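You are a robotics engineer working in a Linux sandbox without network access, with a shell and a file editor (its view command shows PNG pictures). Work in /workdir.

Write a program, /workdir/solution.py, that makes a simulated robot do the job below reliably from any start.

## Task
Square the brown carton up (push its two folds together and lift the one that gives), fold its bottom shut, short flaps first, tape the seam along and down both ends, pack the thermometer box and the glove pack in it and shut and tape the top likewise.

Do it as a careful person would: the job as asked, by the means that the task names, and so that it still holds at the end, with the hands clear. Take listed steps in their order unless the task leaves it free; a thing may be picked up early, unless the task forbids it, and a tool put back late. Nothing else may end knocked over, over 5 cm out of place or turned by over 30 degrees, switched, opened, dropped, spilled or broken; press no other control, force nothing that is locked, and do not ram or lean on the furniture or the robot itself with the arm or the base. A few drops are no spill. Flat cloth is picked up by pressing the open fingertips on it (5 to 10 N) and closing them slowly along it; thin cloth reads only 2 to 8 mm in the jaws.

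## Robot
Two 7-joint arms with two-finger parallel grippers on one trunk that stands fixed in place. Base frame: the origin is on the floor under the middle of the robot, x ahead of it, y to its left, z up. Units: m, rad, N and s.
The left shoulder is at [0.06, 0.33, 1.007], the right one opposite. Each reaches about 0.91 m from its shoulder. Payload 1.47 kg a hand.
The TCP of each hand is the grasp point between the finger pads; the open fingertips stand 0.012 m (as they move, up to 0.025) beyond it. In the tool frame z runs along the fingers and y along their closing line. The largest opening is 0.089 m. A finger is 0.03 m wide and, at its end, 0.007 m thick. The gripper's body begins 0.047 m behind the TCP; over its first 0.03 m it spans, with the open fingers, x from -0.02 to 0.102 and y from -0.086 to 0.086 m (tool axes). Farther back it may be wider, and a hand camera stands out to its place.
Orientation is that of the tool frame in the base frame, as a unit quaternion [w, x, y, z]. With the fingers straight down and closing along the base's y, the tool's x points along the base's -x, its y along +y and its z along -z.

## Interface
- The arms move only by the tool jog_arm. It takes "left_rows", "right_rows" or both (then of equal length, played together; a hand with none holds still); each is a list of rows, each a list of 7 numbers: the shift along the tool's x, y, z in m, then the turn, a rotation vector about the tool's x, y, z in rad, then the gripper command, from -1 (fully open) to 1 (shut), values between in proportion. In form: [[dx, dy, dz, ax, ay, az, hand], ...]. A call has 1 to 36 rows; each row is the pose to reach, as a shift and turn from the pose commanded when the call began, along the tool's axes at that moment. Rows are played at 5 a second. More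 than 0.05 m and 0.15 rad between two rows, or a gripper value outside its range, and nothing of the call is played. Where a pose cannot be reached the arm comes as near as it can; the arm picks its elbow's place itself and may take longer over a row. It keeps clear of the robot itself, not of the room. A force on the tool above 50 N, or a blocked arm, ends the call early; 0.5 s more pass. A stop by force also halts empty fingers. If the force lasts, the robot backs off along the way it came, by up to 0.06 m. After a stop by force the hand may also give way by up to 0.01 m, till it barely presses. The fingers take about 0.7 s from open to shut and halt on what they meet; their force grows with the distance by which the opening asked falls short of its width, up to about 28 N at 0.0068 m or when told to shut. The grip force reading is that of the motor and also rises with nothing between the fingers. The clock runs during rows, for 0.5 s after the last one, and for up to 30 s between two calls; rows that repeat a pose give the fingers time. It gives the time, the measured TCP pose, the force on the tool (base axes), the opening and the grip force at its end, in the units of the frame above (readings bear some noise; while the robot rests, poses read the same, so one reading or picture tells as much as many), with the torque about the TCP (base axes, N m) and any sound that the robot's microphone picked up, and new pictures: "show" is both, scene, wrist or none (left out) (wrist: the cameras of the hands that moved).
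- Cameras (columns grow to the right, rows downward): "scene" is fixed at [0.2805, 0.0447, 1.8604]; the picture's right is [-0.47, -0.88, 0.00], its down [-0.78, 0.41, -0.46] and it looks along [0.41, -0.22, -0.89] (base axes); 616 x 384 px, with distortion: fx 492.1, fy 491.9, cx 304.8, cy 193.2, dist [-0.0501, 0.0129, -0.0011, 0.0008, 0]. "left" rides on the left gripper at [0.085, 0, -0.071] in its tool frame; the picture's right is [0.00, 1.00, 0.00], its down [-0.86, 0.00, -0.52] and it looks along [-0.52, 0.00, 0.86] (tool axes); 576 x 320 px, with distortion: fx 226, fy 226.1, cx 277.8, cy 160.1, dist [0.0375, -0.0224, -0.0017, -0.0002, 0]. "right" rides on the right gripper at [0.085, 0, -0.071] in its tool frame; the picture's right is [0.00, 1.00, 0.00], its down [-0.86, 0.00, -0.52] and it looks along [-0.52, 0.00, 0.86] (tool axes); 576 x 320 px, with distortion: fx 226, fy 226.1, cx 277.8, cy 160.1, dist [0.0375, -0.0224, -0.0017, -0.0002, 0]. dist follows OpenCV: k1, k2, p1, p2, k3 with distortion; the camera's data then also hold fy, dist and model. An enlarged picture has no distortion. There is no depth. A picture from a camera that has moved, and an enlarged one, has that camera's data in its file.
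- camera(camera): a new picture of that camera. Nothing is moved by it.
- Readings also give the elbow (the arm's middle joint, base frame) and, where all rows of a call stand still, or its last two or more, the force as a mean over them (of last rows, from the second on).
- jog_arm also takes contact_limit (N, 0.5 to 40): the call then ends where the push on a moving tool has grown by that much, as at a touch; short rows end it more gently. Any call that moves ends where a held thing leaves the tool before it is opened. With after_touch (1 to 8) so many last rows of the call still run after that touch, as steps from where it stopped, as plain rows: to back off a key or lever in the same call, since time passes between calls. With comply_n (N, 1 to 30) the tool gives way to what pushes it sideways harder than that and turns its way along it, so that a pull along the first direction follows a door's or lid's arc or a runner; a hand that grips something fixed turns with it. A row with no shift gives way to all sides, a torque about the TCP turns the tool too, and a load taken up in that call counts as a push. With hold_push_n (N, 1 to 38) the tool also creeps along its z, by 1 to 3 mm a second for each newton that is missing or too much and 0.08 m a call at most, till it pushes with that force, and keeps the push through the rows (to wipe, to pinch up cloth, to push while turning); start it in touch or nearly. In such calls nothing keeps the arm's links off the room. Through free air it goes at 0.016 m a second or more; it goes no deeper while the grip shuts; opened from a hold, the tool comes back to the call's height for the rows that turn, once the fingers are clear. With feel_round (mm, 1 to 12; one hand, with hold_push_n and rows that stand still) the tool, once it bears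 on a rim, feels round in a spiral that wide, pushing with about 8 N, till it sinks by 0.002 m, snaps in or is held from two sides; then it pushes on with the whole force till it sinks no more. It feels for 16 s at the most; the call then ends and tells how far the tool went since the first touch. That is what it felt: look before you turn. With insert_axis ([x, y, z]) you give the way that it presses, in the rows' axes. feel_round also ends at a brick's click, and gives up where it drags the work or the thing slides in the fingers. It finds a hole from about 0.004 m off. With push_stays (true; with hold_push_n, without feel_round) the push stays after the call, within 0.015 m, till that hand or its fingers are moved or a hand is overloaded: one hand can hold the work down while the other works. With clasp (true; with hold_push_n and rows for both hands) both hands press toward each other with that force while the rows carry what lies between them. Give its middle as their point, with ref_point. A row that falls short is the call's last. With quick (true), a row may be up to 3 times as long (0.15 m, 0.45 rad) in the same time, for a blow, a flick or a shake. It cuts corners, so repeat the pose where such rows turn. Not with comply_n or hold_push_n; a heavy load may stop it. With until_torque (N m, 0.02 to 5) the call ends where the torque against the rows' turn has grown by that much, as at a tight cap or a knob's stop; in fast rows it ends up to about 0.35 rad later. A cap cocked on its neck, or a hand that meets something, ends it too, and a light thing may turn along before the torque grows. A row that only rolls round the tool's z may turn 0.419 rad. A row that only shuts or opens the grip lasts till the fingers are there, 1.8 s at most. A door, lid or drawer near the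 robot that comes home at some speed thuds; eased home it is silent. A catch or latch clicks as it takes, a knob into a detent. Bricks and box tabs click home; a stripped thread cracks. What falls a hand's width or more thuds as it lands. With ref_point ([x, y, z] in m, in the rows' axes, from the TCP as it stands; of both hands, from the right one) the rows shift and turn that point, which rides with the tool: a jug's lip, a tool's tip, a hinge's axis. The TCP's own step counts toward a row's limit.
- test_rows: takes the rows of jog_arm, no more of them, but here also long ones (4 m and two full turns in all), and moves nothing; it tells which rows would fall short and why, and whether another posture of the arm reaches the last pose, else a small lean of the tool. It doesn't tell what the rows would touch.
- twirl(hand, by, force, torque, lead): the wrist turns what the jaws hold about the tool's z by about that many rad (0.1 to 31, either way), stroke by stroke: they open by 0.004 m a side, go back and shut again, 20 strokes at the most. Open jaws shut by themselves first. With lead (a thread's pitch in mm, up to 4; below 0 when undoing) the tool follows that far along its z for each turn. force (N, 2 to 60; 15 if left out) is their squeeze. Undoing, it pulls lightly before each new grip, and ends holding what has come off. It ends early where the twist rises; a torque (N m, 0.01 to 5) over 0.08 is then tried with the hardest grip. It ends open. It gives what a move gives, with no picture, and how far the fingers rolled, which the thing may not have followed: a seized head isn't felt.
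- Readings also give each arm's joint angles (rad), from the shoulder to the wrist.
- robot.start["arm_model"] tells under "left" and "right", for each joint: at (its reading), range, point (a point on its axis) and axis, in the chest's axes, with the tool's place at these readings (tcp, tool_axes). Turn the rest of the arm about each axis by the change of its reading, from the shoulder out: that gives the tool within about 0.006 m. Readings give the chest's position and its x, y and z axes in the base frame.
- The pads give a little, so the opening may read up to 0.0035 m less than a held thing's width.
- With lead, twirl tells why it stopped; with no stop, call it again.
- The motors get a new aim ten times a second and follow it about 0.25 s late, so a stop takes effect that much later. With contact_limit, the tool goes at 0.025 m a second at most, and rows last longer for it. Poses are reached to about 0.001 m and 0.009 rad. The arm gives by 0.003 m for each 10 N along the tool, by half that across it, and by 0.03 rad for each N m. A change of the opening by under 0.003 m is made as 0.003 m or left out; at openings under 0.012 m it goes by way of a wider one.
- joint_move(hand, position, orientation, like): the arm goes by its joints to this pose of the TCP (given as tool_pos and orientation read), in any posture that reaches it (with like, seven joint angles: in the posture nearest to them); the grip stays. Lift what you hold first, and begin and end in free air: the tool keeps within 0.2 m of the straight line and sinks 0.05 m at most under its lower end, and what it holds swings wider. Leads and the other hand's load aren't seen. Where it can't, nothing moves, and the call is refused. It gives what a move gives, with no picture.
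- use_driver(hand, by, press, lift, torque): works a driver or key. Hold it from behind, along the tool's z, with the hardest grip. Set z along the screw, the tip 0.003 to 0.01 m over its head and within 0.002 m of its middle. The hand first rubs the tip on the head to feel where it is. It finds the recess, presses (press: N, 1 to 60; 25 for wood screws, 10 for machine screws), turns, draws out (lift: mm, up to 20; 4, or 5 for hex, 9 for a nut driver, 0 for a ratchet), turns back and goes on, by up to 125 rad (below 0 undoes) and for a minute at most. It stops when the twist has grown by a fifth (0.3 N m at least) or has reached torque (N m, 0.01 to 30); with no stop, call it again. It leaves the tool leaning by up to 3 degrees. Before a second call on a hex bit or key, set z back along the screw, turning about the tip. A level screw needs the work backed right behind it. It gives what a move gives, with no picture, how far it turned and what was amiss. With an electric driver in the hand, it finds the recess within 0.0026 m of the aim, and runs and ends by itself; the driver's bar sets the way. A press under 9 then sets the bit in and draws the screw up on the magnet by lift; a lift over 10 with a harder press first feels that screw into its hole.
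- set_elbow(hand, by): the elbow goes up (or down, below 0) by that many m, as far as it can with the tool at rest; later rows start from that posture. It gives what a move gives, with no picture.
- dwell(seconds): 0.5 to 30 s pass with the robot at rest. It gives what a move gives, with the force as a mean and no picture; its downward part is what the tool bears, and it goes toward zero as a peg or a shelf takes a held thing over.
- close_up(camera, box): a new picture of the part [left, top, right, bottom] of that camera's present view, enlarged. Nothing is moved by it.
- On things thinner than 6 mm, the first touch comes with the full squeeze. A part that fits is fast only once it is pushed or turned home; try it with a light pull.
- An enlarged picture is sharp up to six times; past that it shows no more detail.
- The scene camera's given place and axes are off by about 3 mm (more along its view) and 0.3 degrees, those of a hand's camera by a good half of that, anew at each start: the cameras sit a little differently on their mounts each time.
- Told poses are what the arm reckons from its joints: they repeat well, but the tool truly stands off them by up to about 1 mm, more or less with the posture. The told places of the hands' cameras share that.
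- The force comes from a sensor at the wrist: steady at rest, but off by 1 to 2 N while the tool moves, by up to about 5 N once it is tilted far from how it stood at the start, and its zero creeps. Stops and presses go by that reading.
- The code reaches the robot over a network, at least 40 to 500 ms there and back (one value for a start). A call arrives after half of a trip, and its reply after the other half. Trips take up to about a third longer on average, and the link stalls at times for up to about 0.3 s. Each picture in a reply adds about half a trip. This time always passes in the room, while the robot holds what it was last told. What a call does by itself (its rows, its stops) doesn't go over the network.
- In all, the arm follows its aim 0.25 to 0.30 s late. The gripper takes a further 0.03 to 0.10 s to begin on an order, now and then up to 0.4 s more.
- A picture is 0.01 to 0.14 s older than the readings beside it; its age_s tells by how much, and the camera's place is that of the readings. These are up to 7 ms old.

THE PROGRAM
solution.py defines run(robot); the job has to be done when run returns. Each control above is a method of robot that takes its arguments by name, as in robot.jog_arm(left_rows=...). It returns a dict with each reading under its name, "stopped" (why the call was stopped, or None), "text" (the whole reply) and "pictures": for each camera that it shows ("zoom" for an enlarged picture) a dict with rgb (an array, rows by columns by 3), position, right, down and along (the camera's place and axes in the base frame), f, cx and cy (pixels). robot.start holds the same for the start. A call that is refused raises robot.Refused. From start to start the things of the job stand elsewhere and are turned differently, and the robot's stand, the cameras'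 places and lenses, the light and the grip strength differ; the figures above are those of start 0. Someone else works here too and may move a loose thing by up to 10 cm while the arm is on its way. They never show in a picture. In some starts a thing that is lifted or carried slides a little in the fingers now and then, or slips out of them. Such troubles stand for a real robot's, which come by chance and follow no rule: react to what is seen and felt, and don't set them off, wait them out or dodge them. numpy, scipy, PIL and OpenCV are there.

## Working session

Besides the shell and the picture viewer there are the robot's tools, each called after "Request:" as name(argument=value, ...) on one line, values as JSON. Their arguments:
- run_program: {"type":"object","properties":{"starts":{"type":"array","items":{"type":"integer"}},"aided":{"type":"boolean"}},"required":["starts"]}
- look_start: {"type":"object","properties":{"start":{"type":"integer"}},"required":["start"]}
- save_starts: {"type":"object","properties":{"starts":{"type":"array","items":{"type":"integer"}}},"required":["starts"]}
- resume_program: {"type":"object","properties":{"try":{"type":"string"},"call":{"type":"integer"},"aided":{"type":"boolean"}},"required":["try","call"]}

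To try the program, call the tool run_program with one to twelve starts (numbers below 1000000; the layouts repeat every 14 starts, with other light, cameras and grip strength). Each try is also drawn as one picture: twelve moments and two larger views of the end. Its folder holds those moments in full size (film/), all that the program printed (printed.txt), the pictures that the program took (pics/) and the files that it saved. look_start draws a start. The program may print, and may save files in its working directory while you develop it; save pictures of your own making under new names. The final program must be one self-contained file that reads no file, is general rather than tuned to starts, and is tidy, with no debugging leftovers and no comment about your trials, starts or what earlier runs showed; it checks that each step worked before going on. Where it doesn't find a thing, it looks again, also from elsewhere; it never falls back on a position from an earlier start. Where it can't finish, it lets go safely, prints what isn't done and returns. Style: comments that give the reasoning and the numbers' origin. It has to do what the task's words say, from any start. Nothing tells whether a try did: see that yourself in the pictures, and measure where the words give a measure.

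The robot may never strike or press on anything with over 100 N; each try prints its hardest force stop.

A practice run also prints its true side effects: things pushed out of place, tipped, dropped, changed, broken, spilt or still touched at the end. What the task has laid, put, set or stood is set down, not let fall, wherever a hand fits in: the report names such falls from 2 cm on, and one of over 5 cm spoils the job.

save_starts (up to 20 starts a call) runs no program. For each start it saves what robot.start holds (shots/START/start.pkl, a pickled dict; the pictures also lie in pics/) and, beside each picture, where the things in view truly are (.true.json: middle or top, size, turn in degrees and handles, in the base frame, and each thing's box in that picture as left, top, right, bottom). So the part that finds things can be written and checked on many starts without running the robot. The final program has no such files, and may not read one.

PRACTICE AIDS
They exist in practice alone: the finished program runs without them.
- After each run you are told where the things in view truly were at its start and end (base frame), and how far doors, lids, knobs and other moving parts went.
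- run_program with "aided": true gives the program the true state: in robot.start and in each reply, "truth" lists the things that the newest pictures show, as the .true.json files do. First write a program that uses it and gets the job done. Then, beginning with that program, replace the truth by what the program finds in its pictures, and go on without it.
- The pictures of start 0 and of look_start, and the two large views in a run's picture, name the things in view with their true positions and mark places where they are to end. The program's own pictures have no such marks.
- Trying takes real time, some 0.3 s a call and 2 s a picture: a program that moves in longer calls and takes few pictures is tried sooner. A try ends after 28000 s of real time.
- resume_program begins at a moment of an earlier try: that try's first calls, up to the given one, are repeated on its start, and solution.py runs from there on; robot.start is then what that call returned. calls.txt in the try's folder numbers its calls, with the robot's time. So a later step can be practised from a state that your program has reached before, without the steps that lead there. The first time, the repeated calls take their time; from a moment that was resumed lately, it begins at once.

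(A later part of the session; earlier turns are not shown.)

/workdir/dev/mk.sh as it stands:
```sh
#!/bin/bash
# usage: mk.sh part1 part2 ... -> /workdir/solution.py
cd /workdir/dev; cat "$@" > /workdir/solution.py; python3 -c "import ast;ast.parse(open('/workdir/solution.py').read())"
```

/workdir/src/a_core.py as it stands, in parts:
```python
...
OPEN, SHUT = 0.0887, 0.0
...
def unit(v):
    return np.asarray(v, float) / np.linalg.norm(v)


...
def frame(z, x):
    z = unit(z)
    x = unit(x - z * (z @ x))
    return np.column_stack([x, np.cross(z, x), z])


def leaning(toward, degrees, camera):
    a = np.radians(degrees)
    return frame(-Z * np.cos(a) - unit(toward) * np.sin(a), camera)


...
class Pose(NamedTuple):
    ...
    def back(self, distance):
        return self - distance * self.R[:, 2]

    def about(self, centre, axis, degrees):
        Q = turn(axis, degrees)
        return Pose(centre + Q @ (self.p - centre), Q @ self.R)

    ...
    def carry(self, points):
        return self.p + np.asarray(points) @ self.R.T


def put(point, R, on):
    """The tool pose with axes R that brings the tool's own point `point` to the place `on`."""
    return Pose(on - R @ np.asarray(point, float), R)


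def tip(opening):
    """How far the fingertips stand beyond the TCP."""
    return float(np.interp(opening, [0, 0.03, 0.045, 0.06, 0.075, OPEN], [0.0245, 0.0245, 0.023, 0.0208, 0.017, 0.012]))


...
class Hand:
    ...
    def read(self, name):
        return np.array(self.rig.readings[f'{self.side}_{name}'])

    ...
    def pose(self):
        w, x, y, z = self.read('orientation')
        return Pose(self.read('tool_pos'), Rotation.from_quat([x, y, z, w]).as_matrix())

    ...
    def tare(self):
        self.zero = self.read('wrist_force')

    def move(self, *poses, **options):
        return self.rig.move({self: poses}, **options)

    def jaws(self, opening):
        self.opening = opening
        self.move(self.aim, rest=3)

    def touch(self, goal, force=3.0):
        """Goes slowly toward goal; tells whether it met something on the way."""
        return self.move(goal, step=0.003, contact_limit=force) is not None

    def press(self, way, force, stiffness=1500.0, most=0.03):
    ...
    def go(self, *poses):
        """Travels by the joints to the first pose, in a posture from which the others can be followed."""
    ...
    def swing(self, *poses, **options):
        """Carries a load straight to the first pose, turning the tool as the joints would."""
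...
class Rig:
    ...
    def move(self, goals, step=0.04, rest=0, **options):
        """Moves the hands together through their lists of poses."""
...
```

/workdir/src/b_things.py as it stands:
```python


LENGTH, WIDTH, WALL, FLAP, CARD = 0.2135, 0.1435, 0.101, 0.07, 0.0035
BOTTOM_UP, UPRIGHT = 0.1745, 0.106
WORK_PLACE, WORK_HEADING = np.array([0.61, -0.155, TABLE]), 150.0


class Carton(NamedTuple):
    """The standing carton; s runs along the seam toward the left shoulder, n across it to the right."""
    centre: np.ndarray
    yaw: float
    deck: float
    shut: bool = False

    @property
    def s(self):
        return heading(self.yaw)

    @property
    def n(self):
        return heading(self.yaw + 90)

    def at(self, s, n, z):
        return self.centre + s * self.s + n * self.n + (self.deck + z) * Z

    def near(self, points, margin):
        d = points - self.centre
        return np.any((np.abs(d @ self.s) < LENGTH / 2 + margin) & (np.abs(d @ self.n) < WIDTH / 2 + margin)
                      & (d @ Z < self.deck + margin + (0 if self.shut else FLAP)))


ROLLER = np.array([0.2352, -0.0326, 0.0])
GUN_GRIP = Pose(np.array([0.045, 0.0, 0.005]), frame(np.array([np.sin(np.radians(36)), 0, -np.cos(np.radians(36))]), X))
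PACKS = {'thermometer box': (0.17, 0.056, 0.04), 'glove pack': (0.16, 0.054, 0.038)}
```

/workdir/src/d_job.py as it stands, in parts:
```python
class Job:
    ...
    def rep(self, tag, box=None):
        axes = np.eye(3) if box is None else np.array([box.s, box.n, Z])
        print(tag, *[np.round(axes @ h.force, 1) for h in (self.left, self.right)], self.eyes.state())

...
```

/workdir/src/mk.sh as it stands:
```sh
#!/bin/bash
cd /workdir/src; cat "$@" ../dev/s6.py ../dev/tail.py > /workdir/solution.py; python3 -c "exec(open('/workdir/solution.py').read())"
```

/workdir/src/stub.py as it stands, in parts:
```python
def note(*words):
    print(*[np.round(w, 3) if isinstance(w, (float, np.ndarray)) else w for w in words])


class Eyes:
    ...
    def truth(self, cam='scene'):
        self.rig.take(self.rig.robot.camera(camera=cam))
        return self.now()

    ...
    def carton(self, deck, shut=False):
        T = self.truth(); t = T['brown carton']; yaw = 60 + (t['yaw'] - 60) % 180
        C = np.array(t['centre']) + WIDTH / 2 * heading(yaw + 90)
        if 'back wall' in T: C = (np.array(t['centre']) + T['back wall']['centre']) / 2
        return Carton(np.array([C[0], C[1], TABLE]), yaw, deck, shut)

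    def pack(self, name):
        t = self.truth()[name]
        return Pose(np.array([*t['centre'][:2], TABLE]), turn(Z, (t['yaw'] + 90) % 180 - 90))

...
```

```bash
cd /workdir/src; grep -n "" ../runs/039_start6/calls.txt | sed -n '205,218p' | cut -d: -f2 | tr '\n' ';'; python3 - <<'EOF'
s=open('d_job.py').read()
i=s.index("    def pack(self")
s=s[:i].replace('ROLL','180')+'''    def placing(self, box, opening, height):
        return put((0, 0, tip(opening)), leaning(box.s, 26, -box.s), box.centre - 0.005 * box.s + height * Z)

    def spread_flaps(self, box):
        left = self.left
        low = self.placing(box, SHUT, 0.041)
        left.opening = SHUT
        left.go(low + 0.17 * Z, low)
        left.move(left.aim, rest=3)
        left.tare()
        left.move(low, step=0.02, rest=1)
        self.rep('in', box)
        left.jaws(OPEN)
        self.rep(f'spread {left.width}', box)
        left.jaws(SHUT)
        left.move(low + 0.17 * Z, step=0.03)
        self.rep('out', box)

    def pack(self, name, box, floor):
        left, s = self.left, box.s
        length, width, height = PACKS[name]
        lies = self.eyes.pack(name)
        along = lies.R[:, 0]
        depth = 0.010
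        grip = put((0, 0, tip(width)), leaning(-along, 26, along), lies.p + (height - depth) * Z)
        left.opening = 0.08
        left.go(grip + 0.1 * Z, grip, grip + 0.18 * Z)
        left.move(grip + 0.04 * Z, grip, step=0.02)
        left.jaws(SHUT)
        inside = self.placing(box, width, floor + height - depth)
        above = inside + (UPRIGHT + FLAP + 0.02 - floor) * Z
        left.move(grip + (above.p[2] - grip.p[2]) * Z, step=0.025)
        left.move(above, step=0.025, rest=2)
        left.tare()
        for gap in (0.04, 0.02, 0.01) if floor < 0.02 else (0.01, 0.0):
            left.move(inside + gap * Z, step=0.008, rest=2)
            self.rep(f'gap {gap} {left.pose.p[2]-inside.p[2]:.3f}', box)
        left.jaws(width + 0.006)
        self.rep('open', box)
        left.move(inside + 0.032 * Z, step=0.008)
        left.jaws(0.02)
        left.move(above, step=0.02)
        self.rep('out', box)
        note(self.eyes.truth('left').get(name)['centre'])

    def fold_short_flaps(self, box):
        left, right, s, n = self.left, self.right, box.s, box.n

        def near(x, z):
            return put((0, 0, tip(SHUT)), leaning(s, 55, -n), box.at(LENGTH / 2 - x, 0.024, z - 0.005))

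        def far(x, z):
            return put((0, -OPEN / 2, tip(OPEN)), frame(-Z, n), box.at(x - LENGTH / 2, 0.024, z - 0.005))

        left.opening, right.opening = SHUT, OPEN
        right.go(far(-0.02, 0.1), far(-0.02, 0.05), far(0.06, 0))
        left.go(near(-0.05, 0.09), near(-0.03, 0.05), near(0.03, 0))
        self.rig.move({left: [near(-0.026, 0.05)], right: [far(-0.02, 0.05)]}, step=0.02, rest=2)
        left.tare(), right.tare()
        self.rig.move({left: [near(*w) for w in ((-0.006, 0.05), (0.01, 0.045), (0.025, 0.034))],
                       right: [far(*w) for w in ((0.0, 0.048), (0.015, 0.042), (0.03, 0.03))]}, step=0.008, rest=1)
        self.rep('45', box)
        left.move(near(0.032, 0.018), near(0.033, 0.0), step=0.008, rest=1)
        self.rep('near', box)
        right.move(far(0.042, 0.016), far(0.054, 0.005), far(0.06, -0.006), step=0.008, rest=1)
        self.rep('far', box)
        left.move(near(0.02, 0.02), near(-0.05, 0.09), step=0.015, rest=1)
        self.rep('held', box)

    def fold_long_flaps(self, box, flare):
        left, right, s, n = self.left, self.right, box.s, box.n
        hinge = box.at(0, -WIDTH / 2, -0.001)

        def pinch(angle):
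            return Pose(hinge + 0.085 * s + 0.047 * Z, leaning(s, 70, s)).about(hinge, -s, angle)

        def push(x, z):
            R = leaning(n - 0.7 * s, 25, n)
            return put((0, 0, tip(SHUT)), frame(R[:, 2], np.cross(s, R[:, 2])), box.at(-0.03, WIDTH / 2 - x, z))

        def hold(across, z):
            return put((0.016, 0, tip(0.04)), leaning(s, 30, s), box.at(0.07, across, z))

        arc = [pinch(a) for a in np.linspace(-flare, 70, 9)]
        left.opening = 0.04
        left.go(arc[0].back(0.08), *arc)
        left.move(arc[0], step=0.015)
        left.jaws(SHUT)
        self.rep(f'pinch {left.width}', box)
        left.move(*arc[1:], step=0.008, rest=1)
        self.rep('front', box)
        right.move(right.aim + 0.05 * Z, step=0.015)
        right.opening = SHUT
        right.move(right.aim + 0.05 * Z, push(-0.06, 0.11), push(-0.055, 0.055), rest=1)
        right.tare()
        right.move(*[push(*w) for w in ((-0.02, 0.055), (-0.005, 0.052), (0.01, 0.044), (0.02, 0.034), (0.03, 0.022),
                                        (0.038, 0.012), (0.042, 0.006))], step=0.008, rest=1)
        self.rep('back', box)
        left.move(pinch(55), pinch(40), step=0.008)
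        left.jaws(0.025)
        left.move(left.aim.back(0.07), step=0.02)
        self.rep('let go', box)
        left.opening = 0.04
        left.move(hold(-0.03, 0.085) + 0.04 * s, hold(-0.022, 0.065), rest=2)
        left.tare()
        left.move(hold(-0.016, 0.04), hold(-0.008, 0.02), hold(0, 0.002), step=0.008, rest=2)
        left.press(-Z, 14)
        self.rep('hold', box)
        right.move(push(0.03, 0.03), push(-0.03, 0.1), step=0.015)
        self.rep('off', box)
        self.rig.in_the_way = box._replace(shut=True)

    def fetch_gun(self):
        right = self.right
        lies = self.eyes.gun()
        grip = Pose(lies.carry(GUN_GRIP.p), lies.R @ GUN_GRIP.R)
        right.opening = 0.05
        right.go(grip + 0.15 * Z, grip)
        right.move(grip + 0.05 * Z, grip, step=0.02)
        right.jaws(SHUT)
        right.move(grip + 0.15 * Z, step=0.02, rest=2)
        return grip

    def return_gun(self, grip):
        right = self.right
        right.swing(grip + 0.15 * Z, grip)
        right.move(grip + 0.025 * Z, step=0.02)
        right.touch(grip - 0.01 * Z, 3.5)
        right.jaws(0.05)
        right.move(grip + 0.15 * Z, step=0.03)

    def tape(self, box):
        left, right, s, n = self.left, self.right, box.s, box.n
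        held = GUN_GRIP
        end = (LENGTH + CARD) / 2 + 0.012

        def gun(x, z, tilt):
            nose = -s * np.cos(np.radians(tilt)) - Z * np.sin(np.radians(tilt))
            axes = np.column_stack([nose, np.cross(n, nose), n])
            return Pose(box.at(x, 0, z) + axes @ (held.p - ROLLER), axes @ held.R)

        def gun_rep(tag):
            t = self.eyes.truth('right').get('red tape gun'); P = right.pose
            note(tag, (np.array(t['handles'][0]) - P.p) @ P.R, (np.array(t['centre']) - P.p) @ P.R, 'want', -held.p @ held.R, (np.array([.095, .018, 0]) - held.p) @ held.R)

        def heard(tag):
            self.rep(f"{tag} {' '.join(self.rig.sounds)}", box); self.rig.sounds = []

        gun_rep('lifted')
        start = gun(-end - 0.02, -0.056, 88)
        right.swing(start + 0.15 * n + 0.03 * Z, start, gun(-end, 0.012, 88), gun(0, 0.012, 88), gun(end, 0.012, 42), gun(end, -0.056, 42))
        right.move(start, step=0.025, rest=2)
        right.tare()
        gun_rep('upright')
        right.touch(gun(-end + 0.015, -0.056, 88), 2.0)
        right.press(s, 5.5, 700)
        first = (right.aim.p - gun(0, -0.056, 88).p) @ s
        heard(f'wall {first:.4f}')
        right.move(gun(first, 0.0, 88), gun(first + 0.003, 0.005, 88), gun(first + 0.012, 0.007, 88), gun(first + 0.03, 0.007, 88), step=0.005, rest=2)
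        right.press(-Z, 8)
        top = (right.aim.p - gun(0, 0, 88).p) @ Z
        heard(f'top {top:.4f}')
        right.move(gun(0.0, top, 88), step=0.008)
        heard('half')
        out = unit(0.8 * s - n)
        side = put((0.016, 0, tip(SHUT)), leaning(out, 35, out), box.at(0.04, -0.06, 0))
        left.move(left.aim + 0.025 * Z, step=0.008)
        left.opening = SHUT
        left.move(side + 0.03 * Z + 0.02 * s, side + 0.015 * Z, rest=2)
        left.tare()
        left.move(side - 0.004 * Z, step=0.004, rest=2)
        left.press(-Z, 18, 2200)
        heard('side')
        last = first + 2 * (end - 0.007)
        right.move(gun(0.03, top, 80), gun(0.06, top, 60), gun(0.09, top, 42), gun(last - 0.008, top, 42), step=0.006, rest=2)
        right.zero = right.zero + (right.force @ s) * s
        heard('seam')
        right.move(gun(last - 0.002, top - 0.004, 42), gun(last, -0.008, 42), gun(last, -0.018, 42), step=0.004, rest=2)
        heard('edge')
        right.press(-s, 5.5, 700)
        last = (right.aim.p - gun(0, 0, 42).p) @ s
        right.move(gun(last, -0.053, 42), step=0.005, rest=1)
        heard(f'down {last:.4f}')
        right.move(gun(last + 0.003, -0.053, 56), step=0.004, rest=1)
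        heard('cut')
        right.move(gun(end + 0.025, -0.05, 56), step=0.008)
        right.move(gun(end + 0.03, 0.05, 70), gun(0.05, 0.06, 88) + 0.1 * n)
        heard('away')
        left.move(side + 0.03 * Z, side + 0.07 * Z + 0.06 * out, step=0.015)
'''
open('d_job.py','w').write(s)
EOF
cat > t1.py <<'EOF'
def main(robot):
    j=Job(robot); L,R=j.left,j.right
    box=j.eyes.carton(UPRIGHT); j.rig.in_the_way=box
    j.spread_flaps(box)
    j.pack('thermometer box',j.eyes.carton(UPRIGHT),0.007)
    j.pack('glove pack',j.eyes.carton(UPRIGHT),0.047)
    box=j.eyes.carton(UPRIGHT); j.rig.in_the_way=box
    j.fold_short_flaps(box)
    j.fold_long_flaps(box,15)
EOF
./mk.sh a_core.py b_things.py stub.py d_job.py t1.py; sed -i 's/if .now. in t and abs(t\[.now.\]) > 1.5 and n not in (.left wall., .back wall.)/if "now" in t and abs(t["now"]) > 1.5 and n not in ("left wall", "back wall") and not ("bottom" in n and T.get("brown carton",{}).get("centre",[0,0,1])[2]<0.8 and t["now"]>89)/' stub.py;  ./mk.sh a_core.py b_things.py stub.py d_job.py t1.py
```

```text
205 456.8 s jog_arm;206 459.9 s jog_arm;207 463.0 s jog_arm;208 465.2 s jog_arm;209 467.1 s jog_arm;210 469.1 s jog_arm;211 470.7 s jog_arm;212 470.9 s camera;213 476.6 s joint_move;214 476.9 s camera;215 480.1 s joint_move;216 483.0 s jog_arm;217 485.1 s jog_arm;218 487.5 s jog_arm;
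```

Request:
resume_program(try="039_start6", call=213, aided=true)

```text
start 6: the program ran to its end; ended at 589 s after 55 calls; force stops 0; side effects: none; picture: runs/040_start6/film.png
truly, at the start (base frame, m): brown carton middle [0.618, -0.161, 0.722], turned -89.0 degrees; thermometer box middle [0.674, 0.044, 0.74], turned -2.0 degrees; brown carton inside top [0.574, -0.162, 0.793], turned -89.0 degrees; glove pack middle [0.681, 0.152, 0.739], turned 1.0 degrees; brown carton back bottom flap middle [0.535, -0.302, 0.731], turned to 0.0 degrees (shut 90.0, open 0.0); brown carton front bottom flap middle [0.532, -0.163, 0.722], turned to 0.0 degrees (shut 90.0, open 0.0); brown carton left bottom flap middle [0.535, -0.127, 0.728], turned to 0.0 degrees (shut 90.0, open 0.0); pleated filter middle [0.65, 0.25, 0.731], turned 180.0 degrees; brown carton back wall middle [0.621, -0.301, 0.731], turned to 178.0 degrees (shut 90.0, open 0.0); brown carton left wall middle [0.617, -0.126, 0.728], turned to 2.0 degrees (shut 90.0, open 0.0); pleated filter middle [0.65, 0.335, 0.731], turned 180.0 degrees; filter cover middle [0.745, 0.243, 0.732], turned 180.0 degrees; brown carton left top flap middle [0.7, -0.124, 0.728], turned to 0.0 degrees (shut 90.0, open 0.0)
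truly, at the end (base frame, m): brown carton middle [0.616, -0.057, 0.773], turned -20.0 degrees; thermometer box middle [0.594, -0.126, 0.747], turned -20.0 degrees; glove pack middle [0.593, -0.126, 0.786], turned -19.0 degrees; brown carton front top flap middle [0.616, -0.056, 0.859], turned to -1.4 degrees (shut 90.0, open 0.0); brown carton back top flap middle [0.56, -0.192, 0.859], turned to -5.4 degrees (shut 90.0, open 0.0); brown carton right top flap middle [0.689, -0.16, 0.855], turned to 0.0 degrees (shut 90.0, open 0.0); brown carton left top flap middle [0.487, -0.086, 0.855], turned to -1.4 degrees (shut 90.0, open 0.0); brown carton back wall middle [0.561, -0.189, 0.772], turned to 87.5 degrees (shut 90.0, open 0.0); brown carton right wall middle [0.689, -0.16, 0.773], turned to 92.5 degrees (shut 90.0, open 0.0); brown carton left wall middle [0.488, -0.086, 0.773], turned to 92.5 degrees (shut 90.0, open 0.0); brown carton front bottom flap middle [0.604, -0.09, 0.722], turned to 90.1 degrees (shut 90.0, open 0.0); brown carton back bottom flap middle [0.573, -0.156, 0.722], turned to 89.9 degrees (shut 90.0, open 0.0); brown carton right bottom flap middle [0.656, -0.146, 0.726], turned to 89.8 degrees (shut 90.0, open 0.0); brown carton left bottom flap middle [0.521, -0.1, 0.726], turned to 89.7 degrees (shut 90.0, open 0.0); pleated filter middle [0.65, 0.25, 0.731], turned 180.0 degrees
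truly, parts that move: brown carton back bottom flap turns from 90 (shut) to 0 (open) degrees: 0 at the start, 0 to 90 on the way, 89.9 at the end; brown carton front bottom flap turns from 90 (shut) to 0 (open) degrees: 0 at the start, 0 to 90.3 on the way, 90.1 at the end; brown carton left bottom flap turns from 90 (shut) to 0 (open) degrees: 0 at the start, 0 to 90 on the way, 89.7 at the end; brown carton back wall turns from 90 (shut) to 0 (open) degrees: 178 at the start, 87.5 to 178 on the way, 87.5 at the end; brown carton left wall turns from 90 (shut) to 0 (open) degrees: 2 at the start, 2 to 92.5 on the way, 92.5 at the end; brown carton left top flap turns from 90 (shut) to 0 (open) degrees: 0 at the start, -1.5 to 0 on the way, -1.4 at the end; brown carton right wall turns from 90 (shut) to 0 (open) degrees: 92.5 at the start, 92.5 to 92.5 on the way, 92.5 at the end; brown carton right bottom flap turns from 90 (shut) to 0 (open) degrees: 90 at the start, 89.8 to 90 on the way, 89.8 at the end
in [-0.3 -0.1  0.1] [ 0.6 -0.1 -0.1] rw=92 F=[0.624, -0.064, 0.772] -19.0 t90
spread 0.0417 [-0.2 -0.2 -0.1] [ 0.5 -0.2  0. ] rw=92 F=[0.624, -0.063, 0.773] -19.0 t90
out [-0.4 -0.1 -0.3] [ 0.3 -0.1  0. ] rw=92 F=[0.624, -0.063, 0.772] -19.0 t90
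gap 0.04 0.044 [-0.8  0.8  5.1] [ 0.  -0.4  0.4] bT=-7 fT=-7 rw=92 F=[0.625, -0.064, 0.772] -19.0 t90
gap 0.02 0.030 [ 2.4 -0.3 13. ] [ 0.2 -0.3  0.4] bT=-10 fT=-10 rw=92 F=[0.625, -0.065, 0.773] -19.0 t90
gap 0.01 0.027 [ 4.3 -0.7 20. ] [ 0.1 -0.4  0.4] bT=-12 fT=-10 rw=92 F=[0.625, -0.065, 0.772] -19.0 t90
open [-0.2  0.3 -0.3] [-0.1 -0.1  0.5] bT=-16 fT=-14 rw=92 F=[0.624, -0.064, 0.773] -19.0 t90
out [0.  0.2 1.6] [-0.1 -0.   0.6] bT=-5 rw=92 F=[0.624, -0.062, 0.772] -19.0 t90
[0.603, -0.132, 0.747]
gap 0.01 0.011 [-1.5  0.6  3. ] [ 0.3 -0.3  0.5] bT=-7 fT=-4 rw=92 F=[0.625, -0.061, 0.772] -20.0 t90
gap 0.0 0.001 [1.1 0.5 4.4] [ 0.3 -0.1  0.5] bT=-8 fT=-4 rw=92 F=[0.625, -0.061, 0.772] -20.0 t90
open [-0.1  0.3 -1.9] [ 0.3 -0.1  0.5] bT=-12 fT=-8 rw=92 F=[0.623, -0.06, 0.773] -20.0 t90
out [-0.1  0.3  0.8] [ 0.3 -0.2  0.5] bT=-5 rw=92 F=[0.616, -0.057, 0.773] -20.0 t90
[0.593, -0.126, 0.786]
refused it found no way there; nothing moved
refused it found no way there; nothing moved
refused it found no way there; nothing moved
refused it found no way there; nothing moved
refused it found no way there; nothing moved
EXC Trouble('the right hand has no free way') [('run', 646), ('main', 640), ('fold_short_flaps', 499), ('go', 239)]
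```

```bash
cd /workdir/src; python3 - <<'EOF'
s=open('d_job.py').read()
i=s.index("    def spread_flaps"); k=s.index("    def pack(self")
s=s[:i]+'''    def spread_flaps(self, box):
        left, right, s, n = self.left, self.right, box.s, box.n

        def finger(side, x, z):
            R = leaning(side * n + (0.9 * s if side < 0 else 0 * s), 27 if side < 0 else 17, side * n)
            return put((0.016, 0, tip(SHUT)), R, box.at(0, side * (WIDTH / 2 + x), z))

        way = ((-0.022, 0.048), (0.0, 0.047), (0.017, 0.043), (0.032, 0.035), (0.043, 0.026))
        left.opening = right.opening = SHUT
        for hand, side in ((left, -1), (right, 1)):
            hand.go(finger(side, -0.022, 0.11) + 0.04 * side * n, *[finger(side, *w) for w in way])
        self.rig.move({left: [finger(-1, -0.022, 0.1), finger(-1, *way[0])], right: [finger(1, -0.022, 0.1), finger(1, *way[0])]}, step=0.02, rest=2)
        left.tare(), right.tare()
        for w in way[1:]:
            self.rig.move({left: [finger(-1, *w)], right: [finger(1, *w)]}, step=0.008, rest=1)
            self.rep(w, box)
        self.rig.move({left: [finger(-1, 0.01, 0.06), finger(-1, 0.02, 0.12)], right: [finger(1, 0.01, 0.06), finger(1, 0.02, 0.12)]}, step=0.015, rest=1)
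        self.rep('out', box)
        right.go(right.home)

'''+s[k:]
s=s.replace("""        right.go(far(-0.02, 0.1), far(-0.02, 0.05), far(0.06, 0))
        left.go(near(-0.05, 0.09), near(-0.03, 0.05), near(0.03, 0))
""","""        left.go(near(-0.05, 0.09), near(-0.03, 0.05), near(0.03, 0))
        right.go(far(-0.02, 0.1), far(-0.02, 0.05), far(0.06, 0))
""").replace("(0.04, 0.02, 0.01) if floor < 0.02 else (0.01, 0.0)","(0.015, 0.005) if floor < 0.02 else (0.0,)")
open('d_job.py','w').write(s)
EOF
sed -i 's/j.fold_long_flaps(box,15)/j.fold_long_flaps(box,20)/' t1.py; ./mk.sh a_core.py b_things.py stub.py d_job.py t1.py
```

```text
(no output)
```

Request:
resume_program(try="039_start6", call=213, aided=true)

```text
start 6: the program ran to its end; ended at 628 s after 66 calls; force stops 0; side effects: pc carton back top is still touched; pc carton front top is still touched; picture: runs/041_start6/film.png
truly, at the start (base frame, m): brown carton middle [0.618, -0.161, 0.722], turned -89.0 degrees; thermometer box middle [0.674, 0.044, 0.74], turned -2.0 degrees; brown carton inside top [0.574, -0.162, 0.793], turned -89.0 degrees; glove pack middle [0.681, 0.152, 0.739], turned 1.0 degrees; brown carton back bottom flap middle [0.535, -0.302, 0.731], turned to 0.0 degrees (shut 90.0, open 0.0); brown carton front bottom flap middle [0.532, -0.163, 0.722], turned to 0.0 degrees (shut 90.0, open 0.0); brown carton left bottom flap middle [0.535, -0.127, 0.728], turned to 0.0 degrees (shut 90.0, open 0.0); pleated filter middle [0.65, 0.25, 0.731], turned 180.0 degrees; brown carton back wall middle [0.621, -0.301, 0.731], turned to 178.0 degrees (shut 90.0, open 0.0); brown carton left wall middle [0.617, -0.126, 0.728], turned to 2.0 degrees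 (shut 90.0, open 0.0); pleated filter middle [0.65, 0.335, 0.731], turned 180.0 degrees; filter cover middle [0.745, 0.243, 0.732], turned 180.0 degrees; brown carton left top flap middle [0.7, -0.124, 0.728], turned to 0.0 degrees (shut 90.0, open 0.0)
truly, at the end (base frame, m): brown carton middle [0.625, -0.056, 0.772], turned -18.0 degrees; glove pack middle [0.606, -0.123, 0.786], turned -18.0 degrees; brown carton left top flap middle [0.532, -0.102, 0.819], turned to 89.7 degrees (shut 90.0, open 0.0); brown carton back top flap middle [0.585, -0.156, 0.824], turned to 88.6 degrees (shut 90.0, open 0.0); brown carton front top flap middle [0.614, -0.09, 0.823], turned to 90.0 degrees (shut 90.0, open 0.0); brown carton left wall middle [0.498, -0.089, 0.772], turned to 92.5 degrees (shut 90.0, open 0.0); brown carton back wall middle [0.574, -0.19, 0.772], turned to 87.5 degrees (shut 90.0, open 0.0); brown carton left bottom flap middle [0.532, -0.102, 0.725], turned to 89.7 degrees (shut 90.0, open 0.0); brown carton right top flap middle [0.668, -0.144, 0.819], turned to 89.7 degrees (shut 90.0, open 0.0); brown carton back bottom flap middle [0.585, -0.156, 0.722], turned to 90.0 degrees (shut 90.0, open 0.0); brown carton front bottom flap middle [0.614, -0.09, 0.722], turned to 90.0 degrees (shut 90.0, open 0.0); brown carton right bottom flap middle [0.668, -0.144, 0.725], turned to 89.7 degrees (shut 90.0, open 0.0); brown carton right wall middle [0.701, -0.157, 0.772], turned to 92.5 degrees (shut 90.0, open 0.0); pleated filter middle [0.65, 0.25, 0.731], turned 180.0 degrees; filter cover middle [0.745, 0.243, 0.732], turned 180.0 degrees; red tape gun middle [0.714, -0.621, 0.749], turned 20.0 degrees
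truly, parts that move: brown carton back bottom flap turns from 90 (shut) to 0 (open) degrees: 0 at the start, 0 to 90 on the way, 90 at the end; brown carton front bottom flap turns from 90 (shut) to 0 (open) degrees: 0 at the start, 0 to 90.2 on the way, 90 at the end; brown carton left bottom flap turns from 90 (shut) to 0 (open) degrees: 0 at the start, 0 to 89.9 on the way, 89.7 at the end; brown carton back wall turns from 90 (shut) to 0 (open) degrees: 178 at the start, 87.5 to 178 on the way, 87.5 at the end; brown carton left wall turns from 90 (shut) to 0 (open) degrees: 2 at the start, 2 to 92.5 on the way, 92.5 at the end; brown carton left top flap turns from 90 (shut) to 0 (open) degrees: 0 at the start, -1.2 to 95.1 on the way, 89.7 at the end; brown carton front top flap turns from 90 (shut) to 0 (open) degrees: 0.4 at the start, -50.1 to 90 on the way, 90 at the end; brown carton right top flap turns from 90 (shut) to 0 (open) degrees: -0 at the start, -0 to 92.3 on the way, 89.7 at the end
(0.0, 0.047) [-0.4  2.6 -0.2] [ 0.3 -2.  -0.4] bT=-6 fT=-6 rw=92 F=[0.626, -0.064, 0.772] -19.0 t90
(0.017, 0.043) [-0.6  4.8  0.9] [-0.  -5.7  1.4] bT=-17 fT=-19 rw=92 F=[0.625, -0.065, 0.773] -19.0 t90
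(0.032, 0.035) [-1.2  7.2  2.8] [ 0.  -5.9  2.8] bT=-36 fT=-34 rw=92 F=[0.626, -0.065, 0.772] -19.0 t90
(0.043, 0.026) [-0.6  7.1  3.1] [ 0.2 -5.8  3. ] bT=-53 fT=-50 rw=92 F=[0.626, -0.065, 0.772] -19.0 t90
out [ 0.4  0.1 -0.2] [-0.   1.  -0.2] bT=-24 fT=-23 rw=92 F=[0.626, -0.064, 0.772] -19.0 t90
gap 0.015 0.016 [-0.5  0.6  1.9] [-0.7  0.3  0.4] bT=-24 fT=-23 rw=92 F=[0.626, -0.063, 0.772] -19.0 t90
gap 0.005 0.015 [ 3.9 -1.3 13.2] [-0.6  0.3  0.4] bT=-28 fT=-23 rw=92 F=[0.626, -0.063, 0.772] -19.0 t90
open [ 0.1 -0.7  4. ] [-0.8  0.2  0.3] bT=-31 fT=-28 rw=92 F=[0.626, -0.062, 0.773] -19.0 t90
out [-0.2 -0.2  1.8] [-0.8  0.4  0.5] bT=-24 fT=-23 rw=92 F=[0.625, -0.061, 0.772] -19.0 t90
[0.604, -0.131, 0.747]
gap 0.0 0.001 [-0.2 -0.1  2.7] [-0.9  0.3  0.2] bT=-24 fT=-23 rw=92 F=[0.625, -0.061, 0.773] -19.0 t90
open [-0.2  0.   1. ] [-0.8  0.5  0.2] bT=-24 fT=-23 rw=92 F=[0.625, -0.061, 0.772] -19.0 t90
out [-0.5 -0.1  0.7] [-0.8  0.5  0. ] bT=-24 fT=-23 rw=92 F=[0.625, -0.061, 0.772] -19.0 t90
[0.604, -0.128, 0.786]
45 [3.  0.8 4.7] [-2.5  0.2  4.8] bT=-24 fT=-23 lT=36 rT=36 rw=92 F=[0.625, -0.061, 0.772] -19.0 t90
near [-2.5  1.9  7.3] [-2.2  0.1  4.5] bT=-24 fT=-23 lT=92 rT=37 rw=92 F=[0.625, -0.061, 0.772] -19.0 t90
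far [-0.   0.4  6. ] [-1.5  0.2  2.8] bT=-24 fT=-23 lT=95 rT=92 rw=92 F=[0.624, -0.061, 0.772] -19.0 t90
held [ 0.3  0.2 -0.3] [-0.7  0.7  4.2] bT=-24 fT=-23 lT=92 rT=92 rw=92 F=[0.624, -0.061, 0.772] -19.0 t90
pinch 0.0035 [-0.1 -0.3 -0.1] [-0.7  0.4  3.9] bT=-24 fT=-20 lT=92 rT=92 rw=92 F=[0.624, -0.061, 0.772] -19.0 t90
front [1.4 2.6 0.4] [-0.5 -1.6  3.6] bT=-24 fT=69 lT=92 rT=92 rw=92 F=[0.624, -0.06, 0.772] -19.0 t90
back [-0.1 -2.4 -1.8] [2.  4.9 9.2] bT=71 fT=69 lT=89 rT=89 rw=92 F=[0.625, -0.056, 0.772] -19.0 t90
let go [-0.   0.4 -0.3] [0.8 3.8 8.2] bT=71 fT=39 lT=89 rT=88 rw=92 F=[0.625, -0.056, 0.772] -18.0 t90
hold [ 1.7 -2.3 12.6] [-0.1 -0.   0. ] bT=89 fT=90 lT=90 rT=90 rw=92 F=[0.625, -0.056, 0.772] -18.0 t90
off [ 1.7 -2.1 12.6] [-0.3 -0.3 -0.3] bT=89 fT=90 lT=90 rT=90 rw=92 F=[0.625, -0.056, 0.772] -18.0 t90
```

```bash
cd /workdir/src; sed -i 's/(0.015, 0.005) if floor/(0.011,) if floor/' d_job.py; tail -1 ../runs/041_start6/calls.txt; cat > t1.py <<'EOF'
def main(robot):
    j=Job(robot); L,R=j.left,j.right
    L.aim=L.aim-0.007*Z
    box=j.eyes.carton(UPRIGHT,True); j.rig.in_the_way=box
    grip=j.fetch_gun()
    j.tape(box)
    L.go(L.home)
    j.return_gun(grip)
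    note(j.eyes.truth('right').get('red tape gun'))
    R.go(R.home)
    robot.close_up(camera='scene',box=[230,140,420,290])
EOF
./mk.sh a_core.py b_things.py stub.py d_job.py t1.py
```

```text
279 627.8 s jog_arm
```

Request:
resume_program(try="041_start6", call=279, aided=true)

```text
start 6: the program ran to its end; ended at 672 s after 18 calls; force stops 0; side effects: pc gun is still touched; picture: runs/042_start6/film.png
truly, at the start (base frame, m): brown carton middle [0.618, -0.161, 0.722], turned -89.0 degrees; thermometer box middle [0.674, 0.044, 0.74], turned -2.0 degrees; brown carton inside top [0.574, -0.162, 0.793], turned -89.0 degrees; glove pack middle [0.681, 0.152, 0.739], turned 1.0 degrees; brown carton back bottom flap middle [0.535, -0.302, 0.731], turned to 0.0 degrees (shut 90.0, open 0.0); brown carton front bottom flap middle [0.532, -0.163, 0.722], turned to 0.0 degrees (shut 90.0, open 0.0); brown carton left bottom flap middle [0.535, -0.127, 0.728], turned to 0.0 degrees (shut 90.0, open 0.0); pleated filter middle [0.65, 0.25, 0.731], turned 180.0 degrees; brown carton back wall middle [0.621, -0.301, 0.731], turned to 178.0 degrees (shut 90.0, open 0.0); brown carton left wall middle [0.617, -0.126, 0.728], turned to 2.0 degrees (shut 90.0, open 0.0); pleated filter middle [0.65, 0.335, 0.731], turned 180.0 degrees; filter cover middle [0.745, 0.243, 0.732], turned 180.0 degrees; brown carton left top flap middle [0.7, -0.124, 0.728], turned to 0.0 degrees (shut 90.0, open 0.0)
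truly, at the end (base frame, m): brown carton middle [0.623, -0.055, 0.772], turned -18.0 degrees; thermometer box middle [0.604, -0.126, 0.747], turned -18.0 degrees; red tape gun middle [0.642, -0.136, 0.98], turned -8.0 degrees; brown carton front top flap middle [0.612, -0.089, 0.823], turned to 89.8 degrees (shut 90.0, open 0.0); brown carton left top flap middle [0.529, -0.102, 0.819], turned to 89.7 degrees (shut 90.0, open 0.0); brown carton back top flap middle [0.584, -0.156, 0.823], turned to 89.8 degrees (shut 90.0, open 0.0); brown carton left wall middle [0.496, -0.09, 0.772], turned to 92.5 degrees (shut 90.0, open 0.0); brown carton right top flap middle [0.666, -0.143, 0.819], turned to 89.7 degrees (shut 90.0, open 0.0); brown carton front bottom flap middle [0.612, -0.089, 0.722], turned to 90.0 degrees (shut 90.0, open 0.0); brown carton back wall middle [0.573, -0.19, 0.772], turned to 87.5 degrees (shut 90.0, open 0.0); brown carton right wall middle [0.699, -0.155, 0.772], turned to 92.5 degrees (shut 90.0, open 0.0); pleated filter middle [0.65, 0.25, 0.731], turned 180.0 degrees; filter cover middle [0.745, 0.243, 0.732], turned 180.0 degrees; pleated filter middle [0.65, 0.335, 0.731], turned 180.0 degrees; filter cover middle [0.745, 0.335, 0.732], turned 180.0 degrees
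truly, parts that move: brown carton back bottom flap turns from 90 (shut) to 0 (open) degrees: 0 at the start, 0 to 90 on the way, 90 at the end; brown carton front bottom flap turns from 90 (shut) to 0 (open) degrees: 0 at the start, 0 to 90.2 on the way, 90 at the end; brown carton left bottom flap turns from 90 (shut) to 0 (open) degrees: 0 at the start, 0 to 89.9 on the way, 89.7 at the end; brown carton back wall turns from 90 (shut) to 0 (open) degrees: 178 at the start, 87.5 to 178 on the way, 87.5 at the end; brown carton left wall turns from 90 (shut) to 0 (open) degrees: 2 at the start, 2 to 92.5 on the way, 92.5 at the end; brown carton left top flap turns from 90 (shut) to 0 (open) degrees: 0 at the start, -1.2 to 95.1 on the way, 89.7 at the end; brown carton front top flap turns from 90 (shut) to 0 (open) degrees: 0.4 at the start, -50.1 to 90 on the way, 89.8 at the end; brown carton right top flap turns from 90 (shut) to 0 (open) degrees: -0 at the start, -0 to 92.3 on the way, 89.7 at the end
lifted [-0.041  0.    -0.022] [ 0.035 -0.018  0.034] want [-0.039  0.    -0.022] [ 0.038 -0.018  0.033]
upright [-0.039 -0.    -0.022] [ 0.036 -0.017  0.033] want [-0.039  0.    -0.022] [ 0.038 -0.018  0.033]
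wall -0.1093 rip [ 2.1 -1.3  6.2] [-5.2  0.2  0.1] bT=85 fT=86 lT=90 rT=90 rw=92 F=[0.625, -0.057, 0.772] -18.0 t90
top 0.0070 snap rip rip rip [ 0.2 -0.3  2.6] [-0.5  0.3  7.6] bT=90 fT=90 lT=90 rT=90 rw=92 F=[0.623, -0.055, 0.772] -18.0 t90
half rip rip [-0.  -0.2  2.4] [-0.5  0.2  7.6] bT=90 fT=90 lT=90 rT=90 rw=92 F=[0.623, -0.055, 0.772] -18.0 t90
EXC Trouble('left hand out of reach, approached as far as the arm can: row 9 (row 9: joint 7 at its end (1 is at the shoulder); short by 0.019 m and 0.017 rad)') [('run', 653), ('main', 643), ('tape', 617), ('move', 198), ('move', 315)]
```

```bash
cd /workdir; ls; wc -l src/* dev/*.py
```

```text
dev
pics
runs
shots
solution.py
src
start0
tmp
  322 src/a_core.py
   34 src/b_things.py
  242 src/d_job.py
    2 src/mk.sh
   39 src/stub.py
   11 src/t1.py
  107 dev/base.py
   11 dev/c1.py
   16 dev/e1.py
   21 dev/e10.py
   23 dev/e11.py
   21 dev/e12.py
   20 dev/e13.py
   12 dev/e14.py
   23 dev/e15.py
   27 dev/e16.py
   28 dev/e17.py
   17 dev/e18.py
   19 dev/e19.py
   12 dev/e2.py
   16 dev/e20.py
   22 dev/e21.py
   19 dev/e22.py
   14 dev/e23.py
   14 dev/e24.py
   34 dev/e3.py
   18 dev/e4.py
   14 dev/e5.py
   21 dev/e6.py
   25 dev/e7.py
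   27 dev/e8.py
   19 dev/e9.py
   14 dev/geo.py
   14 dev/gun.py
   76 dev/kin.py
   14 dev/mont.py
   33 dev/off.py
    1 dev/s6.py
    6 dev/tail.py
   16 dev/tr.py
 1424 total
```

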